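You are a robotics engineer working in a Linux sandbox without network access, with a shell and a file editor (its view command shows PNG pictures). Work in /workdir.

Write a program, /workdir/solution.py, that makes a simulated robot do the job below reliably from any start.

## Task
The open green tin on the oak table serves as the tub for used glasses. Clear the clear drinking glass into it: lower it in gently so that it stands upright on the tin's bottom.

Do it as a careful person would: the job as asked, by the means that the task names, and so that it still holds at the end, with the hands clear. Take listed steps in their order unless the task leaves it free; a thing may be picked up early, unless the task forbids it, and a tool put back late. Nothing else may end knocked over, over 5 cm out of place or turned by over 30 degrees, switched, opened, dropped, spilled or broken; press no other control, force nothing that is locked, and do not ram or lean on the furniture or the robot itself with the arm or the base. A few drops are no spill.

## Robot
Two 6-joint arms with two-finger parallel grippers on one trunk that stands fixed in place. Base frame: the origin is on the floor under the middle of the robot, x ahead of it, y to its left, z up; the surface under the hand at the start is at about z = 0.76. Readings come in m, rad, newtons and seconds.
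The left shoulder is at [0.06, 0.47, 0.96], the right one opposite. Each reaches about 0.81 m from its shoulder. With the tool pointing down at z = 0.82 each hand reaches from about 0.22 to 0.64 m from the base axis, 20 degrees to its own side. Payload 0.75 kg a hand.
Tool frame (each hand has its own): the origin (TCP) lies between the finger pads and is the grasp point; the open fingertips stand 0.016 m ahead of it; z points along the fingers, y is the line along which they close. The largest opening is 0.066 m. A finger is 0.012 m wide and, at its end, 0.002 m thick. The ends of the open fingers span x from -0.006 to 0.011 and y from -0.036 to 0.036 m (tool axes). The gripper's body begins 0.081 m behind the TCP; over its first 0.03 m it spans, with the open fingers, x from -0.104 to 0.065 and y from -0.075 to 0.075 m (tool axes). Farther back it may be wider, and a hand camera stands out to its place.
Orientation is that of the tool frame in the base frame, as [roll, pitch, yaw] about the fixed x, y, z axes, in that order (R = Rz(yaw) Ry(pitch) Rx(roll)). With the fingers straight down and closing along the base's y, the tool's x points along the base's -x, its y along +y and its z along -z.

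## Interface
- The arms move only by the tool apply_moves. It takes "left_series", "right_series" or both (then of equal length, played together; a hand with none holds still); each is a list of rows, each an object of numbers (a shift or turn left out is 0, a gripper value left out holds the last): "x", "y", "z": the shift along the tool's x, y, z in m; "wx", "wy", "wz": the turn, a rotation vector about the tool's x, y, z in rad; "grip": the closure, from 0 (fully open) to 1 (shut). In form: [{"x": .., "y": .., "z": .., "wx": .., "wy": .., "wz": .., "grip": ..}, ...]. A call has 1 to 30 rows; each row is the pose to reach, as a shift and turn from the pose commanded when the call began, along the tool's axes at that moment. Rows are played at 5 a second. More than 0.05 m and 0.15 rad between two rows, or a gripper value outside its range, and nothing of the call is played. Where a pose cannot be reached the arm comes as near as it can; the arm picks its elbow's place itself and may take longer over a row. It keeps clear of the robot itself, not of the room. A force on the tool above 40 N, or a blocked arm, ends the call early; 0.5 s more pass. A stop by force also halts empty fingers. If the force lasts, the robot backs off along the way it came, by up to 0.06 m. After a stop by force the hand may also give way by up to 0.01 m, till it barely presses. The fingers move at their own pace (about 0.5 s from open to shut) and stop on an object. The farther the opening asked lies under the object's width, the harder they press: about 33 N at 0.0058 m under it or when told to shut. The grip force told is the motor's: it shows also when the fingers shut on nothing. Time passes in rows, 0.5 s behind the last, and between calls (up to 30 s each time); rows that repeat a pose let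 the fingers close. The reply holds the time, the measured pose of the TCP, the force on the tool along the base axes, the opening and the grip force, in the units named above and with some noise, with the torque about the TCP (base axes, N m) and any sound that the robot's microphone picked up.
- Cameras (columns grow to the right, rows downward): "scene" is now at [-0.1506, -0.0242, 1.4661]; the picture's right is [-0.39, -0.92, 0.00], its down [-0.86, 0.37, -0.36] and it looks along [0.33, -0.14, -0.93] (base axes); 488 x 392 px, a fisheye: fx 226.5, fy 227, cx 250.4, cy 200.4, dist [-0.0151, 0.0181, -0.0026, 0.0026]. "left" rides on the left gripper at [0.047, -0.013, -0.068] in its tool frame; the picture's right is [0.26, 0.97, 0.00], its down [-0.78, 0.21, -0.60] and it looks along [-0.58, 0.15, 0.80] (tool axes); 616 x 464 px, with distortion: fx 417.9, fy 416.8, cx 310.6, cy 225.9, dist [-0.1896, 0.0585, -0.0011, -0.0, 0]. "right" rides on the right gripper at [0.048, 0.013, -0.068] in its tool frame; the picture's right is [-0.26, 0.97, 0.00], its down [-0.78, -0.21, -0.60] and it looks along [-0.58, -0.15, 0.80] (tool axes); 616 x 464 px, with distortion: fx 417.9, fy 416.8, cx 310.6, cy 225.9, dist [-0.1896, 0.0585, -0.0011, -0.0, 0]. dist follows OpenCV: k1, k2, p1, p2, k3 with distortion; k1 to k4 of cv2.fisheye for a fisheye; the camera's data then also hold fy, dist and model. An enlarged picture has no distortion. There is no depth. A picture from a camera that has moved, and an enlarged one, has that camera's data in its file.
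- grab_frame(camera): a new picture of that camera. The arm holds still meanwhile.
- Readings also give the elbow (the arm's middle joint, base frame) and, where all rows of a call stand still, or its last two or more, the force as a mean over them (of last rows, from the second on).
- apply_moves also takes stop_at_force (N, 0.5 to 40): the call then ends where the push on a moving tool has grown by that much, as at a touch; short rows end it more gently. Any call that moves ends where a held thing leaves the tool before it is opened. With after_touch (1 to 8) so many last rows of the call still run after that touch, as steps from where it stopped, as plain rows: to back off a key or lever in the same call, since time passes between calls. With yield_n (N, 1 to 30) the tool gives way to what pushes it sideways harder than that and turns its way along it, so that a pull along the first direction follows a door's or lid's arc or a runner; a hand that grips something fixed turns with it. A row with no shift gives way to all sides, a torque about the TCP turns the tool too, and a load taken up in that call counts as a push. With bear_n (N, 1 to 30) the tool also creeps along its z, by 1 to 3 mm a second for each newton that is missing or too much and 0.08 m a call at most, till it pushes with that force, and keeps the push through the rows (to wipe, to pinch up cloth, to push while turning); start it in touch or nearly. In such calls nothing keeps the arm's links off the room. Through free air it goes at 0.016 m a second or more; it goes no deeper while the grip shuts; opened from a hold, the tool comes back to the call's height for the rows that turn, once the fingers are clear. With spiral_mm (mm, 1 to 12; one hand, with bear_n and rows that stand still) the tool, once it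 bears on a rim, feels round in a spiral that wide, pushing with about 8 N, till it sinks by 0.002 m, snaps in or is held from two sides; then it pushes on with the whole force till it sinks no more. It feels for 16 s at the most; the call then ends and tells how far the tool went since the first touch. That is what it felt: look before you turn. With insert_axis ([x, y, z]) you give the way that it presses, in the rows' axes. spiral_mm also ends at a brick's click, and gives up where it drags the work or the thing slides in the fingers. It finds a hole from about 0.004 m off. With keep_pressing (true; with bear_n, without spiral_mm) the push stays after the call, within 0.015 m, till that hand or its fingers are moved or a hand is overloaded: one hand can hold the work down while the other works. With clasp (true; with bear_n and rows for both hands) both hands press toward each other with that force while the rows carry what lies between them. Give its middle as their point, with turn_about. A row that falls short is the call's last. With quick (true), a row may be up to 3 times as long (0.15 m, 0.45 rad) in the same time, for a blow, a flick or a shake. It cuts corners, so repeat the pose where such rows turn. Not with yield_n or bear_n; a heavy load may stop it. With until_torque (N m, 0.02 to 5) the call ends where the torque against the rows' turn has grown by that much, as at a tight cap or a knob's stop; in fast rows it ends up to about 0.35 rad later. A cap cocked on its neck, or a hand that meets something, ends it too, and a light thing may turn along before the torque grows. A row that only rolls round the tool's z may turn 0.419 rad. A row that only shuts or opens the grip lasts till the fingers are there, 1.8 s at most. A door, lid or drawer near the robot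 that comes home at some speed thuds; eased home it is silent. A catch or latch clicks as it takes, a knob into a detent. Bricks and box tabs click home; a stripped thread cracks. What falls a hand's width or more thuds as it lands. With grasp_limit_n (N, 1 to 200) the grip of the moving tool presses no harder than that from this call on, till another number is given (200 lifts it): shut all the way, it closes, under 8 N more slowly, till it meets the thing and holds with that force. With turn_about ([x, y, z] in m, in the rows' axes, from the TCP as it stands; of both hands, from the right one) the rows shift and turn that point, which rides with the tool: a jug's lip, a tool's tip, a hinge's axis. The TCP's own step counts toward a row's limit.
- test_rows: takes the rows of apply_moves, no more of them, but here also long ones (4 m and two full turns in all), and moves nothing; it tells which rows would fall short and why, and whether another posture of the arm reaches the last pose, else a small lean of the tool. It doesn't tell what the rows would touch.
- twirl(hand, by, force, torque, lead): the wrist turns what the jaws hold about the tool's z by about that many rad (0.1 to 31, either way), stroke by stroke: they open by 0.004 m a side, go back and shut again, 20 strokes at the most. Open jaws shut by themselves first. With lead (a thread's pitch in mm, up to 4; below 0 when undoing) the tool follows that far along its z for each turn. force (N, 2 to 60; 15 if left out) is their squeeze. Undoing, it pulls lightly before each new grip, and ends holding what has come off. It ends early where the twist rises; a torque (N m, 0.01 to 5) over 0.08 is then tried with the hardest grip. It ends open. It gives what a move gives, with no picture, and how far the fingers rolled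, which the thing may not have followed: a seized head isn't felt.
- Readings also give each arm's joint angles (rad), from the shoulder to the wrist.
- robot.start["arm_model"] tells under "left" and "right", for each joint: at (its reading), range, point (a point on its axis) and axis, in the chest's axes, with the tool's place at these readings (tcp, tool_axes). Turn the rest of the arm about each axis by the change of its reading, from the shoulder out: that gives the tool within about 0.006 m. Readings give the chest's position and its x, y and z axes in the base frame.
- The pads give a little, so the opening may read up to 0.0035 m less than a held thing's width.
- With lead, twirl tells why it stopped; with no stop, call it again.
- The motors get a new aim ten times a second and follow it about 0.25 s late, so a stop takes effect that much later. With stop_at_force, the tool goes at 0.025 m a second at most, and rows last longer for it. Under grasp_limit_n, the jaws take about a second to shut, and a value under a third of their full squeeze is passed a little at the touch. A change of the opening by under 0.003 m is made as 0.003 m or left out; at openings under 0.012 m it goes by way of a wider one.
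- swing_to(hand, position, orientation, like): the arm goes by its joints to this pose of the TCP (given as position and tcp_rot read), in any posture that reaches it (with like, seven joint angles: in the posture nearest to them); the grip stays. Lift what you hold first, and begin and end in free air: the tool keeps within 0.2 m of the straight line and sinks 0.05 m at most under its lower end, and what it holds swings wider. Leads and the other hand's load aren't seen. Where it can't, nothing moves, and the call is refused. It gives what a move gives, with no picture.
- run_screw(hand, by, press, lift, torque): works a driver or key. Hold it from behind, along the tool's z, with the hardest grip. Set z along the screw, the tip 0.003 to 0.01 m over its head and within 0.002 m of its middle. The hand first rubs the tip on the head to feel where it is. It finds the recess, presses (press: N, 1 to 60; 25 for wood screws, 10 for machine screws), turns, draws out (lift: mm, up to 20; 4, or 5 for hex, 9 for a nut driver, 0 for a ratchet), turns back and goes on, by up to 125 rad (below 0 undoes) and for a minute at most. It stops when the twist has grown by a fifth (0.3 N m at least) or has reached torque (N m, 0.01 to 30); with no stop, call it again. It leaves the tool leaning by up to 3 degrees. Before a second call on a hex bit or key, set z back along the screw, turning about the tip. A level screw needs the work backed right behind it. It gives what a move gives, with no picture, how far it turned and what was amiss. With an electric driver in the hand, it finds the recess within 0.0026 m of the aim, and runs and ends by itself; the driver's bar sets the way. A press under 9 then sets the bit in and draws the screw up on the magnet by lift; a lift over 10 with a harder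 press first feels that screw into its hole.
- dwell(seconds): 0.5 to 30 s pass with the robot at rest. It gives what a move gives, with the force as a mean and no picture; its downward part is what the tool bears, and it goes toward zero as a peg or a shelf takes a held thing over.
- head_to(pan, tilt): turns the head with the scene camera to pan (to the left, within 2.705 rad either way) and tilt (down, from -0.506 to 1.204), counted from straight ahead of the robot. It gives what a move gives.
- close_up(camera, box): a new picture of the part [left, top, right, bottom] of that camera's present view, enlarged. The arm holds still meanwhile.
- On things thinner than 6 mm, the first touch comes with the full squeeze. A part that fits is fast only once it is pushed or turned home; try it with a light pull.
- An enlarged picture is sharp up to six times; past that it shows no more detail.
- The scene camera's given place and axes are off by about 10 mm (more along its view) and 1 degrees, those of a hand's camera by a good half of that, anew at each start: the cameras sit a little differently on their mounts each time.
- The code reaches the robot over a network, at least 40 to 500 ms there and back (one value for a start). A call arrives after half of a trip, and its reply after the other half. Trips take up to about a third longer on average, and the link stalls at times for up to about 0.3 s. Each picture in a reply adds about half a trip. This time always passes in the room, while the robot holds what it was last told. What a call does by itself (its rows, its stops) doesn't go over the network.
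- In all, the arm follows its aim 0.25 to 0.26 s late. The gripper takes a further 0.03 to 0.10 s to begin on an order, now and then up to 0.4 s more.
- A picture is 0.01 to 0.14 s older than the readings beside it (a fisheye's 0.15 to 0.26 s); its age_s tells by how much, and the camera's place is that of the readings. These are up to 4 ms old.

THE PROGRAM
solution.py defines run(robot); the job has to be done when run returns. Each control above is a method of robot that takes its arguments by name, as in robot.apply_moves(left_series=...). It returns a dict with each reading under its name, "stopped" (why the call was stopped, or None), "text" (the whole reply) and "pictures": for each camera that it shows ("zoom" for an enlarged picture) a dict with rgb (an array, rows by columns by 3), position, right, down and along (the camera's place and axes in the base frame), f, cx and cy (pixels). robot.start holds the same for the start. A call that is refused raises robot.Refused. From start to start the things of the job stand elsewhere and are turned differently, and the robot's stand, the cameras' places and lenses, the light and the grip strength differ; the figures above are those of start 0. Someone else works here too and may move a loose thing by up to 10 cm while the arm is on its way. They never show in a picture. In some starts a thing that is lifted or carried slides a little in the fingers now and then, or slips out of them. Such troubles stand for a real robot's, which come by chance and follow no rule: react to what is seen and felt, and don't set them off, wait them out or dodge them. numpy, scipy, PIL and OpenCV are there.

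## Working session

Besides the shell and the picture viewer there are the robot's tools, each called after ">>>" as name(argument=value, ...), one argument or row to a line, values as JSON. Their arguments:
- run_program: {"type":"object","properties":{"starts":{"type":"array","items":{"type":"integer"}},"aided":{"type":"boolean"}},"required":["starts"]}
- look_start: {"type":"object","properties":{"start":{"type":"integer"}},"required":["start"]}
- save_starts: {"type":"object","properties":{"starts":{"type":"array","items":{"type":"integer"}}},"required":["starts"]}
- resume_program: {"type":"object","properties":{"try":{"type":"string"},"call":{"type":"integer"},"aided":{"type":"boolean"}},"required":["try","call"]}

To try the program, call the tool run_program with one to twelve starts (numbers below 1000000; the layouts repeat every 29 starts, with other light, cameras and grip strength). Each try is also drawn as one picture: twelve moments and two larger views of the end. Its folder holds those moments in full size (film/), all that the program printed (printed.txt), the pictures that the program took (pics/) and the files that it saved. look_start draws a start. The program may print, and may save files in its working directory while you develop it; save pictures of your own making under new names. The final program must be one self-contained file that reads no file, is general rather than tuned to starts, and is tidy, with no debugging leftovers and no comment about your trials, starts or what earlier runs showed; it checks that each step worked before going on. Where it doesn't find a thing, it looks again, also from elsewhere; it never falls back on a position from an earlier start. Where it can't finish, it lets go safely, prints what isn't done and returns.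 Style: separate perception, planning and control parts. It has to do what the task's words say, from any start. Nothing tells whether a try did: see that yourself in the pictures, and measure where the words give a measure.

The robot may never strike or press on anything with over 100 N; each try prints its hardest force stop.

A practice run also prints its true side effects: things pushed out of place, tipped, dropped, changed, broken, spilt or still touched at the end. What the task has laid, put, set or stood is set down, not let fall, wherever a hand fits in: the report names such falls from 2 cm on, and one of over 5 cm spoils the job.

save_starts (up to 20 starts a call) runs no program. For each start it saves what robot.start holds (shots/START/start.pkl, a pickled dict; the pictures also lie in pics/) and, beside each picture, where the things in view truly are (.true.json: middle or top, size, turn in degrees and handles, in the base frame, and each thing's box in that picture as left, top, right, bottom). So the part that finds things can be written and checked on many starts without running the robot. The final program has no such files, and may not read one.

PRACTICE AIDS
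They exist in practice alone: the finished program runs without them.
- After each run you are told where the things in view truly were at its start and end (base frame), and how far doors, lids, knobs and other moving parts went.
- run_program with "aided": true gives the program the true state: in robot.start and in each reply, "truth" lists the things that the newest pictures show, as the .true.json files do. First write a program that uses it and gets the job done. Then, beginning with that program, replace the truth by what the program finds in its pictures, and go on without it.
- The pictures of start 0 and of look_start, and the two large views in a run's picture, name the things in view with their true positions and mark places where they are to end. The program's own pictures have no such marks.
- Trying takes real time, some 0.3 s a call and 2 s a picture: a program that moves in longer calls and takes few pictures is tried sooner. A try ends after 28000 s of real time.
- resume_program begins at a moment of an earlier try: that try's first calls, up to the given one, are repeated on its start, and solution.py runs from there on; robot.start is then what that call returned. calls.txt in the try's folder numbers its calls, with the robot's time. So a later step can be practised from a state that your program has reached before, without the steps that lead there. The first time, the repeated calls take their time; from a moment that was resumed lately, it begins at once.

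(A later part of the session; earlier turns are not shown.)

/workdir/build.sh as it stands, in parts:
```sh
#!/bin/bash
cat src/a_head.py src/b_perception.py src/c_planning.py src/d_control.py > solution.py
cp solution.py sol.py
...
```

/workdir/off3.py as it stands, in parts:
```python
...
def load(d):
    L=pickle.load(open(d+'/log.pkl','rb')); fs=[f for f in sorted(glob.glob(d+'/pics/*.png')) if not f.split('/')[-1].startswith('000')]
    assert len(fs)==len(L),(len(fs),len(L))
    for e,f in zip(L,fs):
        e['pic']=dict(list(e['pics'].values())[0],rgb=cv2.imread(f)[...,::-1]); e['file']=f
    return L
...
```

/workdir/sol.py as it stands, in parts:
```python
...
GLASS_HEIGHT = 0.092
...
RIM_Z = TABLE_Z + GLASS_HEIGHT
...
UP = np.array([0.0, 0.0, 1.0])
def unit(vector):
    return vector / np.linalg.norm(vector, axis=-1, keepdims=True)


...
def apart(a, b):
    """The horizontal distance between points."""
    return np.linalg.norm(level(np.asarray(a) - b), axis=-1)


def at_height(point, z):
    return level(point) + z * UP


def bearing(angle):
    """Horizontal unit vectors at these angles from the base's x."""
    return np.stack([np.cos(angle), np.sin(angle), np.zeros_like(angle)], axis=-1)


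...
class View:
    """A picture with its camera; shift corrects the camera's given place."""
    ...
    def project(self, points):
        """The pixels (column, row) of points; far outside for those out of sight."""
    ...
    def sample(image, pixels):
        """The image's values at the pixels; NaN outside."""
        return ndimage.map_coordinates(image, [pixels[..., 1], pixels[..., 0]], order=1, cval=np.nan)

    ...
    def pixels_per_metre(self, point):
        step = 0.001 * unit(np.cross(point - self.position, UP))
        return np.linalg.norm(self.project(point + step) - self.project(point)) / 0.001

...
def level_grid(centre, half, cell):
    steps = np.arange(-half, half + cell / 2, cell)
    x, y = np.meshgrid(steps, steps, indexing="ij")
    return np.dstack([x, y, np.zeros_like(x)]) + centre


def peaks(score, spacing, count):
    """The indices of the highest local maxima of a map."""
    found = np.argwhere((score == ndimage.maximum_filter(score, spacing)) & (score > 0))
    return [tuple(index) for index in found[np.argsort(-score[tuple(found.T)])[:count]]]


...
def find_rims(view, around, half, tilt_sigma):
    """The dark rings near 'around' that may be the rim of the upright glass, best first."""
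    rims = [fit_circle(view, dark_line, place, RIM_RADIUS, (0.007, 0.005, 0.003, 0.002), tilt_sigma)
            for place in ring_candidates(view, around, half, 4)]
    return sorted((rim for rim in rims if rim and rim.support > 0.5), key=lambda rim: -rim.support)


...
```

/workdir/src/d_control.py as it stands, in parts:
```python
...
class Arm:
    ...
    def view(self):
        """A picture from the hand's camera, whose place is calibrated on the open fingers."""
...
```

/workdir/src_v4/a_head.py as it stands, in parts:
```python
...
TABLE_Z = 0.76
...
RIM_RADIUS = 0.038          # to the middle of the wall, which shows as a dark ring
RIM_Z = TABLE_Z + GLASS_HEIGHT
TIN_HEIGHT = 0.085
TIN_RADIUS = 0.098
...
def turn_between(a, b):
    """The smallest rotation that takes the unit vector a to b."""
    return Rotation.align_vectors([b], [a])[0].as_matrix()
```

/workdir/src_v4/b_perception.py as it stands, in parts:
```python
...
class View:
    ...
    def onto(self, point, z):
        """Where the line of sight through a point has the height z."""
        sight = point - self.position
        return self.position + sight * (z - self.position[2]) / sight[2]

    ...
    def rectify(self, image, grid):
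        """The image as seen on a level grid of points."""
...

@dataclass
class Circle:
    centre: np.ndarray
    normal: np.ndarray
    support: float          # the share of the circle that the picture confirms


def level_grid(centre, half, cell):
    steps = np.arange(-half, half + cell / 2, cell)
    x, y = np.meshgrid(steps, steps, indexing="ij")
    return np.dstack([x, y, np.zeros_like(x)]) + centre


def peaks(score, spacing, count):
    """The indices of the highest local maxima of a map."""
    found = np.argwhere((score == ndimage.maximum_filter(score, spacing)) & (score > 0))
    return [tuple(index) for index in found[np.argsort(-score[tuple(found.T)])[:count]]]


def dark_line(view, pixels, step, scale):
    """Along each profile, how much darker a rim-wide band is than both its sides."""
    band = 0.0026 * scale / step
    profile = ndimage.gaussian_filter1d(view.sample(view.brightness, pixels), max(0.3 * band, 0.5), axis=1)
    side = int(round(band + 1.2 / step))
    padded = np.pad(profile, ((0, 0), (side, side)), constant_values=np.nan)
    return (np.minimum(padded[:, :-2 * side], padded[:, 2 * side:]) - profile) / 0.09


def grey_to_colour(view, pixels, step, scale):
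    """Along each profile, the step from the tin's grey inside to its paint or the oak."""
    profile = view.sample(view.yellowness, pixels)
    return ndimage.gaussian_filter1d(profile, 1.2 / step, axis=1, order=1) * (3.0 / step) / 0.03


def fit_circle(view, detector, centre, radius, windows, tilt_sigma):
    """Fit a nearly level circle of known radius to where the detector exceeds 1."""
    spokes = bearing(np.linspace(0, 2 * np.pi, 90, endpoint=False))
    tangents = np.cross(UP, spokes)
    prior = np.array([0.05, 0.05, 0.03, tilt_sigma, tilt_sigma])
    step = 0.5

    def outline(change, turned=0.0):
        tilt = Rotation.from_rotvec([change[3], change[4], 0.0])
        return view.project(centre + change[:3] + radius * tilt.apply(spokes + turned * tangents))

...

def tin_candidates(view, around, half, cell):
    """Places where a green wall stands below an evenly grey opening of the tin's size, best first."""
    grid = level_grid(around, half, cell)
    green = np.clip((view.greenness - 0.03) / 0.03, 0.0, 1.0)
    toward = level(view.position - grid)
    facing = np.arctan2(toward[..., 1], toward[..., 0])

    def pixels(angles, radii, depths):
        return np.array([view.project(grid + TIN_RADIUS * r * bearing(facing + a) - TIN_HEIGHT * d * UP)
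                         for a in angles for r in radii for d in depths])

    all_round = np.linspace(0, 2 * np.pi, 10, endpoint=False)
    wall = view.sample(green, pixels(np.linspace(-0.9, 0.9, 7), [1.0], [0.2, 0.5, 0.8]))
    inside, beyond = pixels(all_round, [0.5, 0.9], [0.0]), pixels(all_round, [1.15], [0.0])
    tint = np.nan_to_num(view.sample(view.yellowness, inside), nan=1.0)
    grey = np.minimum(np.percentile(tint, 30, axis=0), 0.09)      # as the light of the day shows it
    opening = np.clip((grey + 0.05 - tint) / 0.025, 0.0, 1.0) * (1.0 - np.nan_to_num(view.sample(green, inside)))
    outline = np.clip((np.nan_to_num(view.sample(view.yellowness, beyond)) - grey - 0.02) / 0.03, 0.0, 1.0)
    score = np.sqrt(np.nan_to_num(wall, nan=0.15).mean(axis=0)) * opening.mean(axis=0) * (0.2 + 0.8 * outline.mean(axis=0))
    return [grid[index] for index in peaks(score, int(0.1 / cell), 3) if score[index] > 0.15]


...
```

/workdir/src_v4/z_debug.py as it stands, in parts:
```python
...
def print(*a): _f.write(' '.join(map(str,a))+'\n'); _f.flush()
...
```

>>> run_program(
  starts=[13,11,7,20],
  aided=true,
)

```text
start 13: the program ran to its end; ended at 358 s after 232 calls; force stops 0; side effects: none; picture: runs/028_start13/film.png
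truly, at the start (base frame, m): tumbler middle [0.425, -0.175, 0.806], turned 115.0 degrees; games tin middle [0.449, 0.076, 0.802], turned -86.0 degrees; remote louder key middle [0.618, 0.37, 0.784], slid to -0.0 (shut 0.0, open 0.002)
truly, at the end (base frame, m): tumbler middle [0.381, -0.236, 0.806], turned 100.0 degrees; games tin middle [0.449, 0.076, 0.802], turned -86.0 degrees; lid middle [0.37, 0.65, 0.777], turned 90.0 degrees
truly, parts that move: remote louder key slides from 0 (shut) to 2 (open) mm: -0 at the start, -0 to -0 on the way, -0 at the end; remote power key slides from 0 (shut) to 2 (open) mm: -0 at the start, -0 to -0 on the way, -0 at the end; kettle switch turns from 0 (shut) to 14 (open) degrees: 0 at the start, 0 to 0 on the way, 0 at the end; kettle lid turns from 0 (shut) to 82 (open) degrees: -0 at the start, -0 to -0 on the way, -0 at the end

start 11: the program ran to its end; ended at 279 s after 146 calls; force stops 0; side effects: none; picture: runs/028_start11/film.png
truly, at the start (base frame, m): tumbler middle [0.447, -0.094, 0.806], turned -1.0 degrees; games tin middle [0.338, 0.098, 0.802], turned 40.0 degrees; teaspoon middle [0.513, -0.34, 0.767], turned 170.0 degrees; remote power key middle [0.473, 0.372, 0.784], slid to -0.0 (shut 0.0, open 0.002); remote louder key middle [0.507, 0.37, 0.784], slid to -0.0 (shut 0.0, open 0.002); remote channel key middle [0.507, 0.39, 0.784], slid to -0.0 (shut 0.0, open 0.002); remote quieter key middle [0.531, 0.37, 0.784], slid to -0.0 (shut 0.0, open 0.002); remote mute key middle [0.531, 0.39, 0.784], slid to -0.0 (shut 0.0, open 0.002); television remote middle [0.542, 0.38, 0.772], turned 180.0 degrees; mug middle [0.523, -0.46, 0.807], turned -120.0 degrees
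truly, at the end (base frame, m): tumbler middle [0.432, -0.128, 0.806], turned 3.0 degrees; games tin middle [0.338, 0.098, 0.802], turned 40.0 degrees; lid middle [0.37, 0.65, 0.777], turned 90.0 degrees; remote power key middle [0.473, 0.372, 0.784], slid to -0.0 (shut 0.0, open 0.002); mug middle [0.523, -0.46, 0.807], turned -120.0 degrees; remote channel key middle [0.507, 0.39, 0.784], slid to -0.0 (shut 0.0, open 0.002); remote louder key middle [0.507, 0.37, 0.784], slid to -0.0 (shut 0.0, open 0.002); mug middle [0.523, -0.62, 0.807], turned -70.0 degrees; remote mute key middle [0.531, 0.39, 0.784], slid to -0.0 (shut 0.0, open 0.002); remote quieter key middle [0.531, 0.37, 0.784], slid to -0.0 (shut 0.0, open 0.002); teaspoon middle [0.513, -0.34, 0.767], turned 170.0 degrees; television remote middle [0.542, 0.38, 0.772], turned 180.0 degrees
truly, parts that move: remote power key slides from 0 (shut) to 2 (open) mm: -0 at the start, -0 to -0 on the way, -0 at the end; remote louder key slides from 0 (shut) to 2 (open) mm: -0 at the start, -0 to -0 on the way, -0 at the end; remote channel key slides from 0 (shut) to 2 (open) mm: -0 at the start, -0 to -0 on the way, -0 at the end; remote quieter key slides from 0 (shut) to 2 (open) mm: -0 at the start, -0 to -0 on the way, -0 at the end; remote mute key slides from 0 (shut) to 2 (open) mm: -0 at the start, -0 to -0 on the way, -0 at the end

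start 7: the program ran to its end; ended at 281 s after 185 calls; force stops 0; side effects: none; picture: runs/028_start7/film.png
truly, at the start (base frame, m): tumbler middle [0.412, -0.205, 0.806], turned 41.0 degrees; games tin middle [0.379, 0.091, 0.802], turned -117.0 degrees; remote power key middle [0.55, 0.12, 0.784], slid to -0.0 (shut 0.0, open 0.002); lid middle [0.37, 0.35, 0.777], turned 90.0 degrees; remote channel key middle [0.584, 0.138, 0.784], slid to -0.0 (shut 0.0, open 0.002); remote louder key middle [0.584, 0.118, 0.784], slid to -0.0 (shut 0.0, open 0.002); remote mute key middle [0.608, 0.138, 0.784], slid to -0.0 (shut 0.0, open 0.002); remote quieter key middle [0.608, 0.118, 0.784], slid to -0.0 (shut 0.0, open 0.002); sponge middle [0.6, 0.2, 0.776]; television remote middle [0.619, 0.128, 0.772], turned 180.0 degrees; coaster middle [0.62, 0.32, 0.763], turned -90.0 degrees
truly, at the end (base frame, m): tumbler middle [0.511, -0.058, 0.798], turned -50.0 degrees; games tin middle [0.379, 0.091, 0.802], turned -117.0 degrees; remote power key middle [0.55, 0.12, 0.784], slid to -0.0 (shut 0.0, open 0.002); remote louder key middle [0.584, 0.118, 0.784], slid to -0.0 (shut 0.0, open 0.002); remote quieter key middle [0.608, 0.118, 0.784], slid to -0.0 (shut 0.0, open 0.002); remote channel key middle [0.584, 0.138, 0.784], slid to -0.0 (shut 0.0, open 0.002); remote mute key middle [0.608, 0.138, 0.784], slid to -0.0 (shut 0.0, open 0.002); television remote middle [0.619, 0.128, 0.772], turned 180.0 degrees; lid middle [0.37, 0.35, 0.777], turned 90.0 degrees; sponge middle [0.6, 0.2, 0.776]; yellow tulip middle [0.808, -0.224, 0.768], turned 95.0 degrees; surface cleaner spray middle [0.62, 0.47, 0.895], turned -90.0 degrees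; orange tulip middle [0.857, -0.243, 0.768], turned 91.0 degrees
truly, parts that move: remote power key slides from 0 (shut) to 2 (open) mm: -0 at the start, -0 to -0 on the way, -0 at the end; remote channel key slides from 0 (shut) to 2 (open) mm: -0 at the start, -0 to -0 on the way, -0 at the end; remote louder key slides from 0 (shut) to 2 (open) mm: -0 at the start, -0 to -0 on the way, -0 at the end; remote mute key slides from 0 (shut) to 2 (open) mm: -0 at the start, -0 to -0 on the way, -0 at the end; remote quieter key slides from 0 (shut) to 2 (open) mm: -0 at the start, -0 to -0 on the way, -0 at the end; spray trigger turns from 0 (shut) to 20 (open) degrees: -0 at the start, -0 to -0 on the way, -0 at the end; left table drawer slides from 0 (shut) to 330 (open) mm: 0 at the start, 0 to 0 on the way, 0 at the end; right table drawer slides from 0 (shut) to 330 (open) mm: 0 at the start, 0 to 0 on the way, 0 at the end

start 20: the program ran to its end; ended at 385 s after 220 calls; force stops 0; side effects: none; picture: runs/028_start20/film.png
truly, at the start (base frame, m): tumbler middle [0.38, -0.151, 0.806], turned 99.0 degrees; games tin middle [0.419, 0.091, 0.802], turned -100.0 degrees; remote power key middle [0.63, 0.322, 0.784], slid to -0.0 (shut 0.0, open 0.002); remote louder key middle [0.664, 0.32, 0.784], slid to -0.0 (shut 0.0, open 0.002); remote channel key middle [0.664, 0.34, 0.784], slid to -0.0 (shut 0.0, open 0.002); left table drawer middle [0.46, 0.35, 0.65], slid to 0.0 (shut 0.0, open 0.33); remote quieter key middle [0.688, 0.32, 0.784], slid to -0.0 (shut 0.0, open 0.002); remote mute key middle [0.688, 0.34, 0.784], slid to -0.0 (shut 0.0, open 0.002); television remote middle [0.699, 0.33, 0.772], turned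 180.0 degrees
truly, at the end (base frame, m): tumbler middle [0.384, -0.26, 0.806], turned -134.0 degrees; games tin middle [0.419, 0.091, 0.802], turned -100.0 degrees; lid middle [0.42, 0.6, 0.777], turned 90.0 degrees
truly, parts that move: remote power key slides from 0 (shut) to 2 (open) mm: -0 at the start, -0 to -0 on the way, -0 at the end; remote louder key slides from 0 (shut) to 2 (open) mm: -0 at the start, -0 to -0 on the way, -0 at the end; remote channel key slides from 0 (shut) to 2 (open) mm: -0 at the start, -0 to -0 on the way, -0 at the end; left table drawer slides from 0 (shut) to 330 (open) mm: 0 at the start, 0 to 0 on the way, 0 at the end; remote quieter key slides from 0 (shut) to 2 (open) mm: -0 at the start, -0 to -0 on the way, -0 at the end; remote mute key slides from 0 (shut) to 2 (open) mm: -0 at the start, -0 to -0 on the way, -0 at the end; right table drawer slides from 0 (shut) to 330 (open) mm: 0 at the start, 0 to 0 on the way, 0 at the end; kettle switch turns from 0 (shut) to 14 (open) degrees: 0 at the start, 0 to 0 on the way, 0 at the end
```

```bash
cd /workdir; for d in runs/028_*; do echo $d; cut -c1-110 $d/out.txt; done; cat > ly.py <<'E'
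import sys,glob,pickle,cv2,numpy as np
from sol import *
def items(kind,pat='0*'):
    return [dict(e,run=f.split('/')[1]) for f in sorted(glob.glob(f'runs/{pat}/lying.pkl')) for e in pickle.load(open(f,'rb')) if e['kind']==kind]
def sheet(ims,n=5):
    while len(ims)%n: ims.append(ims[0]*0)
    cv2.imwrite('view/a.png',np.vstack([np.hstack(ims[k:k+n]) for k in range(0,len(ims),n)]))
def crop(e,draw=None,size=280):
    v=View(e['pic'],e['shift']); c=np.array(e['truth']['centre']); p=v.project(c); r=0.1*v.pixels_per_metre(c); s=size/(2*r)
    im=cv2.warpAffine(np.ascontiguousarray(e['pic']['rgb'][...,::-1]),np.float32([[s,0,size/2-s*p[0]],[0,s,size/2-s*p[1]]]),(size,size),flags=cv2.INTER_CUBIC)
    to=lambda q:(v.project(q)-p)*s+size/2
    if draw: draw(im,to)
    else: cv2.circle(im,tuple(map(int,to(c+0.046*e['out']))),2,(0,0,255),-1)
    return im
if __name__=='__main__': sheet([crop(e) for e in items(*sys.argv[1:])])
E
python3 ly.py scene
```

```text
runs/028_start11
bias [-0.00592727  0.00543353  0.        ]
knock right extra 5 hook 20 None
not lying {'name': 'tumbler', 'centre': [0.447, -0.094, 0.806], 'size': [0.08, 0.078, 0.092], 'yaw': -1.0, 'ti
knock right extra 7 hook 13 None
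not lying {'name': 'tumbler', 'centre': [0.49, -0.145, 0.806], 'size': [0.08, 0.078, 0.092], 'yaw': -16.0, 'ti
knock right extra 2 hook 17 None
not lying {'name': 'tumbler', 'centre': [0.49, -0.152, 0.806], 'size': [0.08, 0.078, 0.092], 'yaw': -8.0, 'til
knock right extra 30 hook -15 None
lying [ 0.406 -0.222  0.798] az -139
right right extra 0 hook 15 None
   -> [ 0.482 -0.178  0.806] tilt 0 along 0.086 across -0.017
knock right extra 0 hook 15 None
not lying {'name': 'tumbler', 'centre': [0.482, -0.178, 0.806], 'size': [0.08, 0.078, 0.092], 'yaw': -21.0, 't
knock right extra 0 hook 15 None
not lying {'name': 'tumbler', 'centre': [0.426, -0.112, 0.806], 'size': [0.08, 0.078, 0.092], 'yaw': 10.0, 'ti
knock right extra 15 hook 4 None
lying [ 0.425 -0.208  0.798] az -91
right right extra 0 hook 15 None
   -> [ 0.432 -0.128  0.806] tilt 0 along 0.080 across -0.006
runs/028_start13
bias [-0.00401648  0.00275756  0.        ]
knock right extra 10 hook 5 None
lying [ 0.37  -0.256  0.798] az -127
right right extra 0 hook 15 None
   -> [ 0.423 -0.19   0.806] tilt 0 along 0.085 across -0.003
knock right extra 0 hook 15 None
lying [ 0.544 -0.207  0.798] az 29
right right extra 38 hook -22 None
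   -> [ 0.453 -0.231  0.806] tilt 0 along 0.091 across -0.023
knock right extra 0 hook 15 None
lying [ 0.487 -0.323  0.798] az -69
right right extra 0 hook 15 None
   -> [ 0.457 -0.235  0.806] tilt 0 along 0.093 across -0.004
knock right extra 0 hook 15 None
lying [ 0.493 -0.146  0.798] az 71
right right extra 28 hook -9 None
   -> [ 0.468 -0.223  0.806] tilt 0 along 0.081 across 0.001
knock right extra 12 hook 3 None
lying [ 0.382 -0.267  0.798] az -138
right right extra 0 hook 15 None
   -> [ 0.452 -0.22   0.806] tilt 0 along 0.083 across -0.012
knock right extra 0 hook 15 None
lying [ 0.548 -0.239  0.798] az -16
right right extra 25 hook -5 None
   -> [ 0.434 -0.199  0.806] tilt 0 along 0.121 across -0.007
knock right extra 0 hook 15 None
lying [ 0.342 -0.14   0.798] az 116
right right extra 0 hook 15 None
   -> [ 0.381 -0.236  0.806] tilt 0 along 0.103 across -0.007
runs/028_start20
bias [ 0.00198296 -0.00378626  0.        ]
knock right extra 0 hook 15 None
lying [ 0.416 -0.242  0.798] az -32
right right extra 0 hook 15 None
   -> [ 0.359 -0.179  0.806] tilt 0 along 0.082 across -0.023
knock right extra 0 hook 15 None
lying [ 0.422 -0.26   0.798] az -53
right right extra 0 hook 15 None
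   -> [ 0.367 -0.175  0.806] tilt 0 along 0.101 across -0.007
knock right extra 0 hook 15 None
lying [ 0.374 -0.274  0.798] az -88
right right extra 0 hook 15 None
   -> [ 0.369 -0.178  0.806] tilt 0 along 0.096 across 0.002
knock right extra 0 hook 15 None
lying [ 0.453 -0.24   0.798] az 17
right right extra 7 hook 8 None
   -> [ 0.356 -0.236  0.806] tilt 0 along 0.092 across -0.032
knock right extra 0 hook 15 None
lying [ 0.417 -0.347  0.798] az -61
right right extra 0 hook 15 None
   -> [ 0.372 -0.267  0.806] tilt 0 along 0.092 across 0.001
knock right extra 0 hook 15 None
lying [ 0.388 -0.17   0.798] az 78
right right extra 0 hook 15 None
   -> [ 0.374 -0.255  0.806] tilt 0 along 0.086 across 0.004
knock right extra 0 hook 15 None
lying [ 0.471 -0.272  0.798] az -9
right right extra 2 hook 13 None
   -> [ 0.384 -0.26   0.806] tilt 0 along 0.088 across 0.002
runs/028_start7
bias [0.00182769 0.00134742 0.        ]
knock right extra 0 hook 15 None
not lying {'name': 'tumbler', 'centre': [0.419, -0.109, 0.806], 'size': [0.08, 0.078, 0.092], 'yaw': 59.0, 'ti
knock right extra 0 hook 15 None
lying [ 0.503 -0.196  0.798] az -48
right right extra 2 hook 14 None
   -> [ 0.448 -0.135  0.806] tilt 0 along 0.082 across 0.000
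knock right extra 25 hook -9 None
lying [ 0.408 -0.222  0.798] az -99
right right extra 0 hook 15 None
   -> [ 0.449 -0.148  0.806] tilt 0 along 0.080 across -0.029
knock right extra 0 hook 15 None
lying [ 0.543 -0.132  0.798] az -6
right right extra 42 hook -18 None
   -> [ 0.453 -0.084  0.806] tilt 0 along 0.095 across -0.038
knock right extra 5 hook 17 None
not lying {'name': 'tumbler', 'centre': [0.448, -0.091, 0.806], 'size': [0.08, 0.078, 0.092], 'yaw': -24.0, 't
knock right extra 30 hook -12 None
lying [ 0.433 -0.196  0.798] az -98
right right extra 0 hook 15 None
   -> [ 0.441 -0.124  0.806] tilt 0 along 0.072 across 0.002
knock right extra 0 hook 15 None
lying [ 0.511 -0.058  0.798] az 40
right no reach
   -> [ 0.511 -0.058  0.798] tilt 87 along 0.000 across 0.000
```

View /workdir/view/a.png

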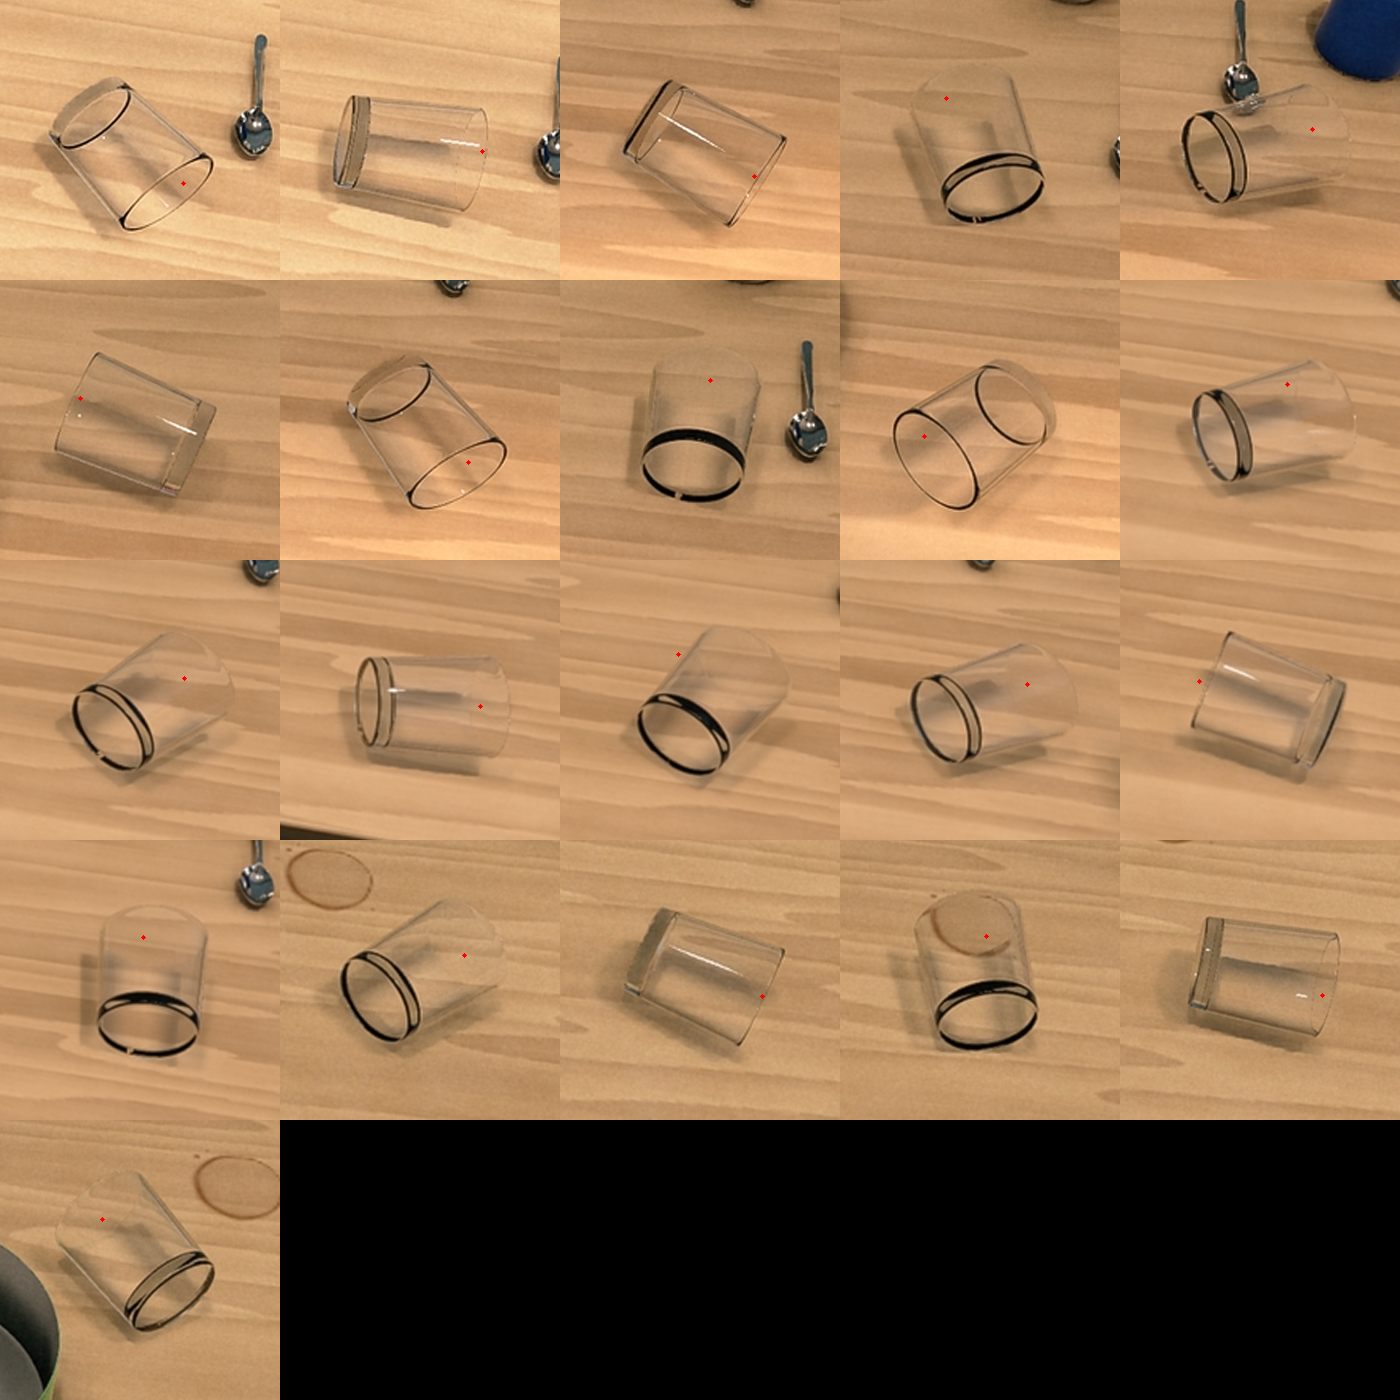

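```bash
cd /workdir
cat > lyd.py <<'E'
import sys,time
from ly import *
FOOT_RADIUS=0.0355; FOOT=0.010
def lying_outline(view, middles, azimuth, g=None):
    rb,ri,th,rm=g or (FOOT_RADIUS,0.034,FOOT,0.039)
    axis = unit(bearing(azimuth) + 0.05 * UP)
    side = unit(np.cross(UP, axis)); top = np.cross(axis, side)
    a = np.linspace(0, 2 * np.pi, 20, endpoint=False)[:, None]
    spokes, tangents = np.cos(a) * side + np.sin(a) * top, np.cos(a) * top - np.sin(a) * side
    half = GLASS_HEIGHT / 2
    rings = np.vstack([at * axis + r * spokes for at, r in ((-half, rb), (th - half, ri), (half, rm))])
    flank = unit(np.cross(middles - view.position, axis))[..., None, :]
    s = np.linspace(-0.6, 0.9, 10)[:, None]
    lines = [s * half * axis + sign * (0.0372 + 0.002 * s) * flank for sign in (1, -1)]
    points = middles[..., None, :] + np.concatenate([np.broadcast_to(rings, middles.shape[:-1] + rings.shape)] + lines, axis=-2)
    ways = np.vstack([tangents] * 3 + [np.tile(axis, (20, 1))])
    return points, ways
def field(view, blur, eps=0.012):
    gy, gx = np.gradient(view.brightness)
    g = gx + 1j * gy
    return ndimage.gaussian_filter(g * g, blur) / (ndimage.gaussian_filter(np.abs(g) ** 2, blur) + eps ** 2)
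def parts(view, F, middles, azimuth, g=None):
    points, ways = lying_outline(view, middles, azimuth, g)
    pixels = view.project(points)
    along = (view.project(points + 0.001 * ways) - pixels) @ [1, 1j]
    along /= np.abs(along) + 1e-9
    return -np.nan_to_num((view.sample(F, pixels) * np.conj(along) ** 2).real)
def refine(view,F,c,az,g=None):
    for cell,turn in ((0.003,0.07),(0.0015,0.035),(0.001,0.02)):
        grid=level_grid(c,2*cell,cell); azs=az+turn*np.arange(-2,3)
        S=np.array([parts(view,F,grid,a,g).mean(-1) for a in azs]); i=np.unravel_index(S.argmax(),S.shape)
        c,az=grid[i[1:]],azs[i[0]]
    return S.max(),c,az
def find(view,around,half):
    ppm=view.pixels_per_metre(around)
    C,F=field(view,0.003*ppm),field(view,0.0012*ppm)
    grid=level_grid(at_height(around,0.798),half,0.008); azs=np.linspace(0,2*np.pi,24,endpoint=False)
    S=np.array([parts(view,C,grid,a).mean(-1) for a in azs])
    return sorted((refine(view,F,grid[i[1:]],azs[i[0]]) for i in peaks(S,3,12)),key=lambda r:-r[0]),F
if __name__=='__main__':
    ims=[]
    for e in items('scene',*sys.argv[1:]):
        v=View(e['pic'],e['shift']); c=np.array(e['truth']['centre']); t0=time.time()
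        R,F=find(v,c+[0.03,-0.05,0],0.2); s,m,az=R[0]
        opp=[r[0] for r in R if np.cos(r[2]-az)<-0.5]; far=[r[0] for r in R if apart(r[1],m)>0.05]
        print(e['run'],'s %.2f'%s,'opp %.2f far %.2f'%(max(opp,default=0),max(far,default=0)),'err',((m-c-e['bias'])*1000).round(),'az %.0f d %.0f'%(np.degrees(az),np.degrees(np.arccos(bearing(az)@e['out']))),parts(v,F,m,az).reshape(4,20).mean(1).round(2),'%.1fs'%(time.time()-t0))
        def draw(im,to):
            for p in to(lying_outline(v,m,az)[0]): cv2.circle(im,tuple(map(int,p)),1,(255,0,0),-1)
        ims.append(crop(e,draw,220))
    sheet(ims,7)
E
python3 lyd.py
```

```text
028_start11 s 0.70 opp 0.41 far 0.60 err [-2. -1.  0.] az 217 d 4 [0.55 0.74 0.75 0.76] 1.0s
028_start11 s 0.60 opp 0.54 far 0.54 err [ 133. -254.    0.] az 144 d 125 [0.81 0.69 0.28 0.62] 0.9s
028_start13 s 0.66 opp 0.46 far 0.37 err [ 1. -6.  0.] az 233 d 0 [0.69 0.56 0.6  0.82] 0.9s
028_start13 s 0.69 opp 0.45 far 0.45 err [ 3. -4.  0.] az 11 d 18 [0.87 0.75 0.34 0.8 ] 0.9s
028_start13 s 0.58 opp 0.58 far 0.58 err [ 2. -4.  0.] az 295 d 4 [0.8  0.64 0.22 0.69] 0.8s
028_start13 s 0.43 opp 0.31 far 0.35 err [ 2. -2.  0.] az 68 d 3 [0.44 0.24 0.1  0.93] 0.8s
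028_start13 s 0.73 opp 0.43 far 0.40 err [-2. -6.  0.] az 206 d 16 [0.56 0.73 0.82 0.81] 0.9s
028_start13 s 0.68 opp 0.58 far 0.58 err [ 3. -4.  0.] az -11 d 5 [0.85 0.82 0.35 0.68] 1.0s
028_start13 s 0.83 opp 0.49 far 0.36 err [-2. -1.  0.] az 136 d 20 [0.74 0.87 0.91 0.8 ] 0.9s
028_start20 s 0.58 opp 0.47 far 0.38 err [-6.  3.  0.] az 294 d 34 [0.75 0.58 0.2  0.79] 0.8s
028_start20 s 0.68 opp 0.45 far 0.42 err [-7.  3.  0.] az 313 d 6 [0.82 0.79 0.31 0.79] 0.9s
028_start20 s 0.48 opp 0.37 far 0.37 err [-5.  1.  0.] az 274 d 2 [0.78 0.34 0.07 0.72] 0.8s
028_start20 s 0.73 opp 0.51 far 0.45 err [-4.  1.  0.] az 326 d 51 [0.84 0.81 0.43 0.84] 0.9s
028_start20 s 0.66 opp 0.49 far 0.42 err [-8.  2.  0.] az 297 d 2 [0.81 0.72 0.33 0.79] 0.9s
028_start20 s 0.54 opp 0.36 far 0.36 err [-11.   3.   0.] az 70 d 8 [0.66 0.4  0.41 0.69] 0.9s
028_start20 s 0.66 opp 0.48 far 0.46 err [-6.  1.  0.] az -8 d 1 [0.81 0.77 0.54 0.55] 0.9s
028_start7 s 0.67 opp 0.49 far 0.49 err [ 2. -1.  0.] az 311 d 1 [0.88 0.76 0.22 0.81] 0.9s
028_start7 s 0.50 opp 0.31 far 0.33 err [ 7. -7.  0.] az 244 d 17 [0.26 0.38 0.57 0.81] 0.9s
028_start7 s 0.75 opp 0.58 far 0.41 err [ 4. -0.  0.] az 9 d 15 [0.84 0.78 0.67 0.72] 0.9s
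028_start7 s 0.55 opp 0.31 far 0.39 err [ 4. -4.  0.] az 264 d 2 [0.53 0.47 0.25 0.94] 0.9s
028_start7 s 0.61 opp 0.47 far 0.39 err [ 1. -1.  0.] az 41 d 1 [0.8  0.53 0.19 0.9 ] 0.9s
```

View /workdir/view/a.png

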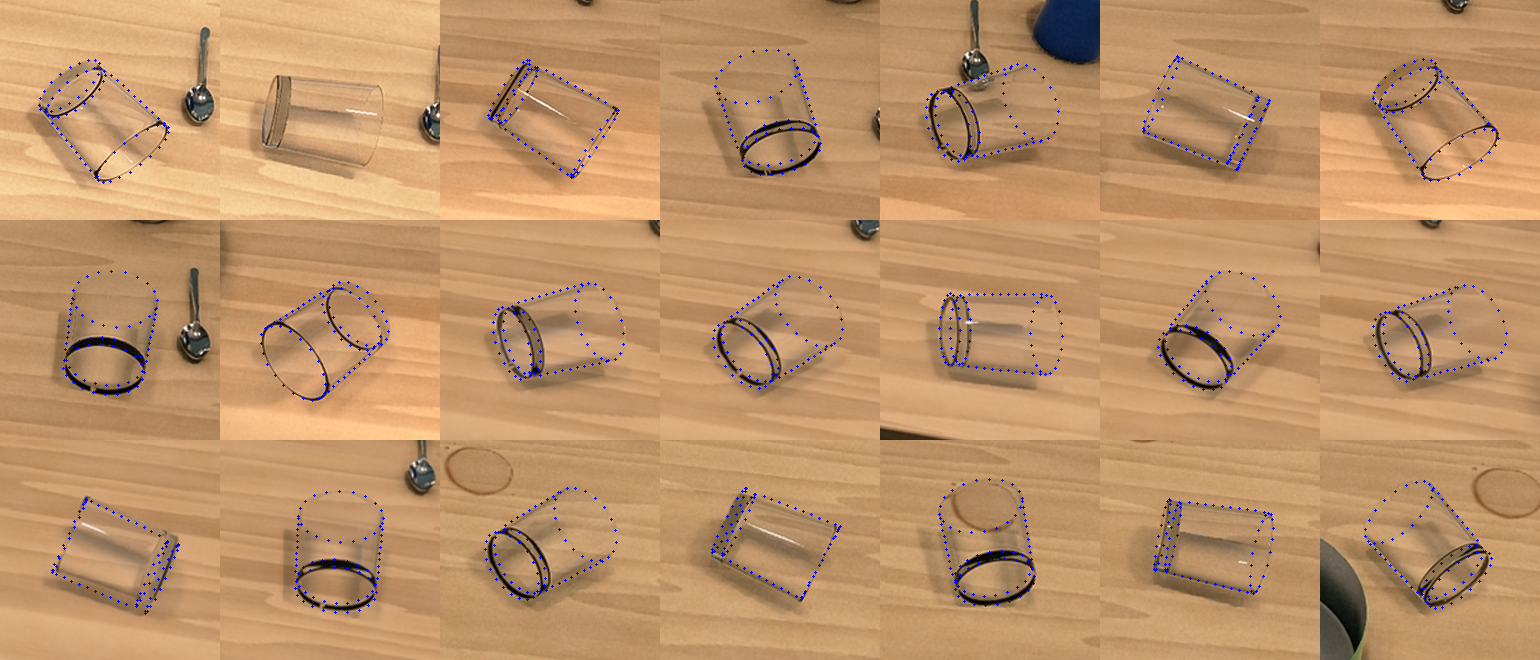

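```bash
cd /workdir; cat > lyd2.py <<'E'
from lyd import *
E=items('scene'); D=[]
for e in E:
    v=View(e['pic'],e['shift']); c=np.array(e['truth']['centre'])+e['bias']
    R,F=find(v,c,0.03); D.append((v,F,R[0][1],R[0][2]))
    up=[(round(r.support,2),round(r.centre[2]-RIM_Z,3)) for r in find_rims(v,at_height(c,RIM_Z),0.2,0.015)]
    g=level_grid(R[0][1],0.025,0.005); big=level_grid(R[0][1],0.2,0.01)
    y=v.sample(v.yellowness,v.project(g)); Y=np.nanmedian(v.sample(v.yellowness,v.project(big))); b=v.sample(v.brightness,v.project(g))-np.nanmedian(v.sample(v.brightness,v.project(big)))
    print('%.2f'%R[0][0],'upright:',up,'yellow %.3f/%.3f  ratio %.2f light %.2f'%(np.median(y),Y,np.median(y)/Y,np.median(b)))
g0=np.array([0.0355,0.034,0.010,0.039])
def tot(g): return np.mean([refine(v,F,m,a,tuple(g))[0] for v,F,m,a in D])
for i in range(4):
    S=[(tot(g0+np.eye(4)[i]*d),d) for d in (-.003,-.0015,0,.0015,.003)]; print(i,np.round(S,4).tolist()); g0[i]+=max(S)[1]
print(g0)
E
python3 lyd2.py
```

```text
0.70 upright: [] yellow 0.124/0.130  ratio 0.95 light -0.11
0.54 upright: [] yellow 0.120/0.130  ratio 0.93 light -0.08
0.66 upright: [] yellow 0.143/0.145  ratio 0.99 light -0.06
0.69 upright: [] yellow 0.132/0.145  ratio 0.91 light -0.06
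0.59 upright: [] yellow 0.128/0.146  ratio 0.88 light -0.06
0.43 upright: [] yellow 0.134/0.144  ratio 0.93 light -0.06
0.73 upright: [] yellow 0.147/0.146  ratio 1.01 light -0.09
0.68 upright: [(np.float64(0.81), np.float64(-0.141))] yellow 0.128/0.145  ratio 0.89 light -0.04
0.83 upright: [] yellow 0.132/0.143  ratio 0.93 light 0.03
0.58 upright: [] yellow 0.122/0.139  ratio 0.88 light -0.13
0.67 upright: [] yellow 0.125/0.139  ratio 0.90 light -0.10
0.48 upright: [] yellow 0.115/0.138  ratio 0.84 light 0.02
0.73 upright: [] yellow 0.125/0.139  ratio 0.89 light -0.13
0.66 upright: [] yellow 0.123/0.139  ratio 0.89 light -0.08
0.54 upright: [] yellow 0.118/0.138  ratio 0.86 light -0.02
0.66 upright: [] yellow 0.125/0.140  ratio 0.89 light -0.09
0.67 upright: [(np.float64(0.79), np.float64(-0.184))] yellow 0.126/0.142  ratio 0.89 light -0.05
0.50 upright: [(np.float64(0.74), np.float64(-0.184))] yellow 0.127/0.140  ratio 0.91 light -0.09
0.75 upright: [] yellow 0.132/0.143  ratio 0.93 light -0.13
0.55 upright: [(np.float64(0.78), np.float64(-0.182))] yellow 0.129/0.141  ratio 0.92 light -0.06
0.61 upright: [(np.float64(0.78), np.float64(-0.181))] yellow 0.131/0.141  ratio 0.93 light -0.06
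0 [[0.629, -0.003], [0.6325, -0.0015], [0.6313, 0.0], [0.6228, 0.0015], [0.6073, 0.003]]
1 [[0.6173, -0.003], [0.6234, -0.0015], [0.6325, 0.0], [0.6385, 0.0015], [0.6371, 0.003]]
2 [[0.6313, -0.003], [0.6379, -0.0015], [0.6385, 0.0], [0.6344, 0.0015], [0.624, 0.003]]
3 [[0.6346, -0.003], [0.6387, -0.0015], [0.6385, 0.0], [0.6348, 0.0015], [0.6212, 0.003]]
[0.034  0.0355 0.01   0.0375]
```

```bash
cd /workdir; python3 - <<'E'
import re
s=open('src/a_head.py').read()
s=s.replace("""RIM_Z = TABLE_Z + GLASS_HEIGHT
""","""FOOT_RADIUS = 0.035
FOOT_HEIGHT = 0.010
RIM_Z = TABLE_Z + GLASS_HEIGHT
LYING_Z = TABLE_Z + 0.038   # the middle of the glass when it lies on its side
""")
open('src/a_head.py','w').write(s)
s=open('src/b_perception.py').read()
new='''@dataclass
class LyingGlass:
    middle: np.ndarray
    azimuth: float          # of the way from its foot to its mouth
    support: float          # how well the picture's edges follow its outline (up to 1)


def lying_outline(view, middles, azimuth):
    """Points on the foot, mouth and sides of a glass lying at each of the middles, and the edges' directions."""
    axis = unit(bearing(azimuth) + 0.05 * UP)
    spokes = bearing(np.linspace(0, 2 * np.pi, 20, endpoint=False)) @ turn_between(UP, axis).T
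    heights = np.r_[np.repeat([0.0, FOOT_HEIGHT, GLASS_HEIGHT], 20), np.tile(np.linspace(0.02, 0.085, 10), 2)]
    radii = np.interp(heights, [FOOT_HEIGHT, GLASS_HEIGHT], [FOOT_RADIUS, RIM_RADIUS + 0.001])
    flank = unit(np.cross(middles - view.position, axis))[..., None, :] * np.repeat([[1.0], [-1.0]], 10, axis=0)
    outward = np.concatenate([np.broadcast_to(spokes, flank.shape)] * 3 + [flank], axis=-2)
    points = middles[..., None, :] + np.outer(heights - GLASS_HEIGHT / 2, axis) + radii[:, None] * outward
    return points, np.vstack([np.cross(axis, spokes)] * 3 + [np.tile(axis, (20, 1))])


def outline_support(view, middles, azimuths, blur):
    """For each azimuth and middle, how well the picture's edges run along a lying glass's outline."""
    rows, columns = np.gradient(view.brightness)
    doubled = (columns + 1j * rows) ** 2        # the slope at twice its angle, alike on both sides of a line
    blur *= view.pixels_per_metre(middles.mean(axis=(0, 1)))
    edges = ndimage.gaussian_filter(doubled, blur) / (ndimage.gaussian_filter(np.abs(doubled), blur) + 0.012 ** 2)
    support = []
    for azimuth in azimuths:
        points, directions = lying_outline(view, middles, azimuth)
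        pixels = view.project(points)
        along = np.angle((view.project(points + 0.001 * directions) - pixels) @ [1, 1j])
        support.append(np.nan_to_num(-view.sample(edges, pixels) * np.exp(-2j * along)).real.mean(axis=-1))
    return np.array(support)


def find_lying(view, around, half):
    """The best match for the glass on its side, among the places where the oak shows through."""
    grid, azimuths = level_grid(at_height(around, LYING_Z), half, 0.008), np.radians(np.arange(0, 360, 15))
    tint = ndimage.median_filter(np.nan_to_num(view.rectify(view.yellowness, grid)), 7)
    oak = tint > max(0.7 * np.percentile(tint, 75), 0.05)
    matches = []
    for index in peaks(outline_support(view, grid, azimuths, 0.003) * ndimage.binary_erosion(oak), 3, 8):
        middle, azimuth = grid[index[1:]], azimuths[index[0]]
        for cell in (0.003, 0.0012):
            near, turns = level_grid(middle, 2 * cell, cell), azimuth + 25.0 * cell * np.arange(-2, 3)
            support = outline_support(view, near, turns, 0.0012)
            best = np.unravel_index(support.argmax(), support.shape)
            middle, azimuth = near[best[1:]], turns[best[0]]
        matches.append(LyingGlass(middle, azimuth, support.max()))
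    return max(matches, key=lambda match: match.support, default=None)


def tin_candidates('''
s=s.replace("def tin_candidates(",new,1)
open('src/b_perception.py','w').write(s)
E
./build.sh dev; cat > lyt.py <<'E'
import sys,time,os
os.environ['OMP_NUM_THREADS']='1'
from ly import *
from off3 import load
from multiprocessing import Pool
def pos(e):
    v=View(e['pic'],e['shift']); c=np.array(e['truth']['centre']); t0=time.time(); m=find_lying(v,c+[0.03,-0.05,0],0.2)
    return '%s %.2f err %s az %.0f d %.0f %.1fs'%(e['run'],m.support,((m.middle-c-e['bias'])*1000).round()[:2],np.degrees(m.azimuth),np.degrees(np.arccos(bearing(m.azimuth)@e['out'])),time.time()-t0)
def neg(e):
    v=View(e['pic'],e['shift']); mid=v.onto(v.position+v.axes[2],LYING_Z); m=find_lying(v,mid,0.22)
    return (m.support,e['file'],m.middle.round(3)) if m else (0,e['file'],None)
if __name__=='__main__':
    with Pool(os.cpu_count()) as p:
        if sys.argv[1]=='pos': print('\n'.join(p.map(pos,items('scene',*sys.argv[2:]))))
        else:
            N=[e for pat in sys.argv[2:] for d in glob.glob('runs/'+pat) for e in load(d)[:40] if e['name']=='close_up' and e['tag'] in('survey','tin_near')]
            R=sorted(p.map(neg,N),key=lambda r:-r[0]); print(len(R))
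            for r in R[:25]: print('%.2f'%r[0],*r[1:])
E
nproc; python3 lyt.py pos; time python3 lyt.py neg '025_*'
```

```text
built
2
028_start11 0.69 err [-2. -1.] az 217 d 4 1.1s
028_start11 0.56 err [ 2. -1.] az 267 d 2 1.1s
028_start13 0.67 err [ 1. -6.] az 234 d 1 1.0s
028_start13 0.69 err [ 3. -3.] az 12 d 17 1.1s
028_start13 0.61 err [ 2. -4.] az 295 d 4 1.1s
028_start13 0.42 err [-1. -1.] az 69 d 2 1.0s
028_start13 0.71 err [-2. -6.] az 206 d 16 1.0s
028_start13 0.67 err [ 2. -4.] az -10 d 6 1.0s
028_start13 0.79 err [-2. -1.] az 135 d 19 1.0s
028_start20 0.61 err [-6.  1.] az 296 d 32 1.1s
028_start20 0.71 err [-6.  1.] az 313 d 6 1.1s
028_start20 0.50 err [-6.  1.] az 276 d 4 1.1s
028_start20 0.75 err [-5.  1.] az 326 d 51 1.0s
028_start20 0.67 err [-8.  3.] az 298 d 1 1.0s
028_start20 0.55 err [-12.   4.] az 71 d 7 1.0s
028_start20 0.70 err [-7.  2.] az -7 d 2 1.1s
028_start7 0.69 err [ 4. -2.] az 312 d 0 1.0s
028_start7 0.50 err [ 6. -6.] az 244 d 17 1.0s
028_start7 0.75 err [ 4. -1.] az 11 d 17 1.0s
028_start7 0.57 err [ 3. -3.] az 264 d 2 1.1s
028_start7 0.61 err [ 1. -1.] az 39 d 1 1.1s
141
0.67 runs/025_start205/pics/087_zoom.png [0.635 0.039 0.798]
0.66 runs/025_start205/pics/088_zoom.png [0.634 0.039 0.798]
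0.65 runs/025_start227/pics/015_zoom.png [0.51  0.802 0.798]
0.63 runs/025_start227/pics/067_zoom.png [0.51  0.802 0.798]
0.62 runs/025_start227/pics/071_zoom.png [0.509 0.803 0.798]
0.62 runs/025_start227/pics/070_zoom.png [0.509 0.803 0.798]
0.62 runs/025_start228/pics/037_zoom.png [0.548 0.033 0.798]
0.61 runs/025_start227/pics/007_zoom.png [0.488 0.782 0.798]
0.60 runs/025_start227/pics/068_zoom.png [0.509 0.803 0.798]
0.59 runs/025_start227/pics/077_zoom.png [0.526 0.818 0.798]
0.58 runs/025_start227/pics/039_zoom.png [0.682 0.75  0.798]
0.57 runs/025_start220/pics/036_zoom.png [0.453 0.081 0.798]
0.54 runs/025_start227/pics/012_zoom.png [0.5   0.795 0.798]
0.52 runs/025_start227/pics/008_zoom.png [0.611 0.784 0.798]
0.51 runs/025_start227/pics/072_zoom.png [0.468 0.758 0.798]
0.51 runs/025_start229/pics/026_zoom.png [ 0.481 -0.647  0.798]
0.50 runs/025_start229/pics/047_zoom.png [ 0.832 -0.506  0.798]
0.50 runs/025_start206/pics/038_zoom.png [0.57  0.156 0.798]
0.48 runs/025_start224/pics/017_zoom.png [ 0.425 -0.103  0.798]
0.48 runs/025_start224/pics/008_zoom.png [ 0.406 -0.13   0.798]
0.47 runs/025_start224/pics/016_zoom.png [ 0.425 -0.103  0.798]
0.47 runs/025_start224/pics/009_zoom.png [ 0.396 -0.128  0.798]
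0.46 runs/025_start224/pics/030_zoom.png [ 0.341 -0.129  0.798]
0.46 runs/025_start224/pics/013_zoom.png [ 0.402 -0.127  0.798]
0.46 runs/025_start227/pics/089_zoom.png [0.758 0.636 0.798]
real	1m53.925s
user	3m35.485s
sys	0m1.681s
```

```bash
cd /workdir; cat > lyv.py <<'E'
from lyt import *
ims=[]
for f in sys.argv[1:]:
    d,n=f.split(':'); e=next(e for e in load('runs/'+d) if n+'_zoom' in e['file']); v=View(e['pic'],e['shift'])
    m=find_lying(v,v.onto(v.position+v.axes[2],LYING_Z),0.22); e['truth']={'centre':m.middle}
    def draw(im,to):
        for p in to(lying_outline(v,m.middle,m.azimuth)[0]): cv2.circle(im,tuple(map(int,p)),1,(255,0,0),-1)
    ims.append(crop(e,draw,220))
sheet(ims,6)
E
python3 lyv.py 025_start205:087 025_start227:015 025_start228:037 025_start227:039 025_start220:036 025_start229:026 025_start229:047 025_start206:038 025_start224:017 025_start227:089 025_start227:008 025_start224:030
```

```text
(no output)
```

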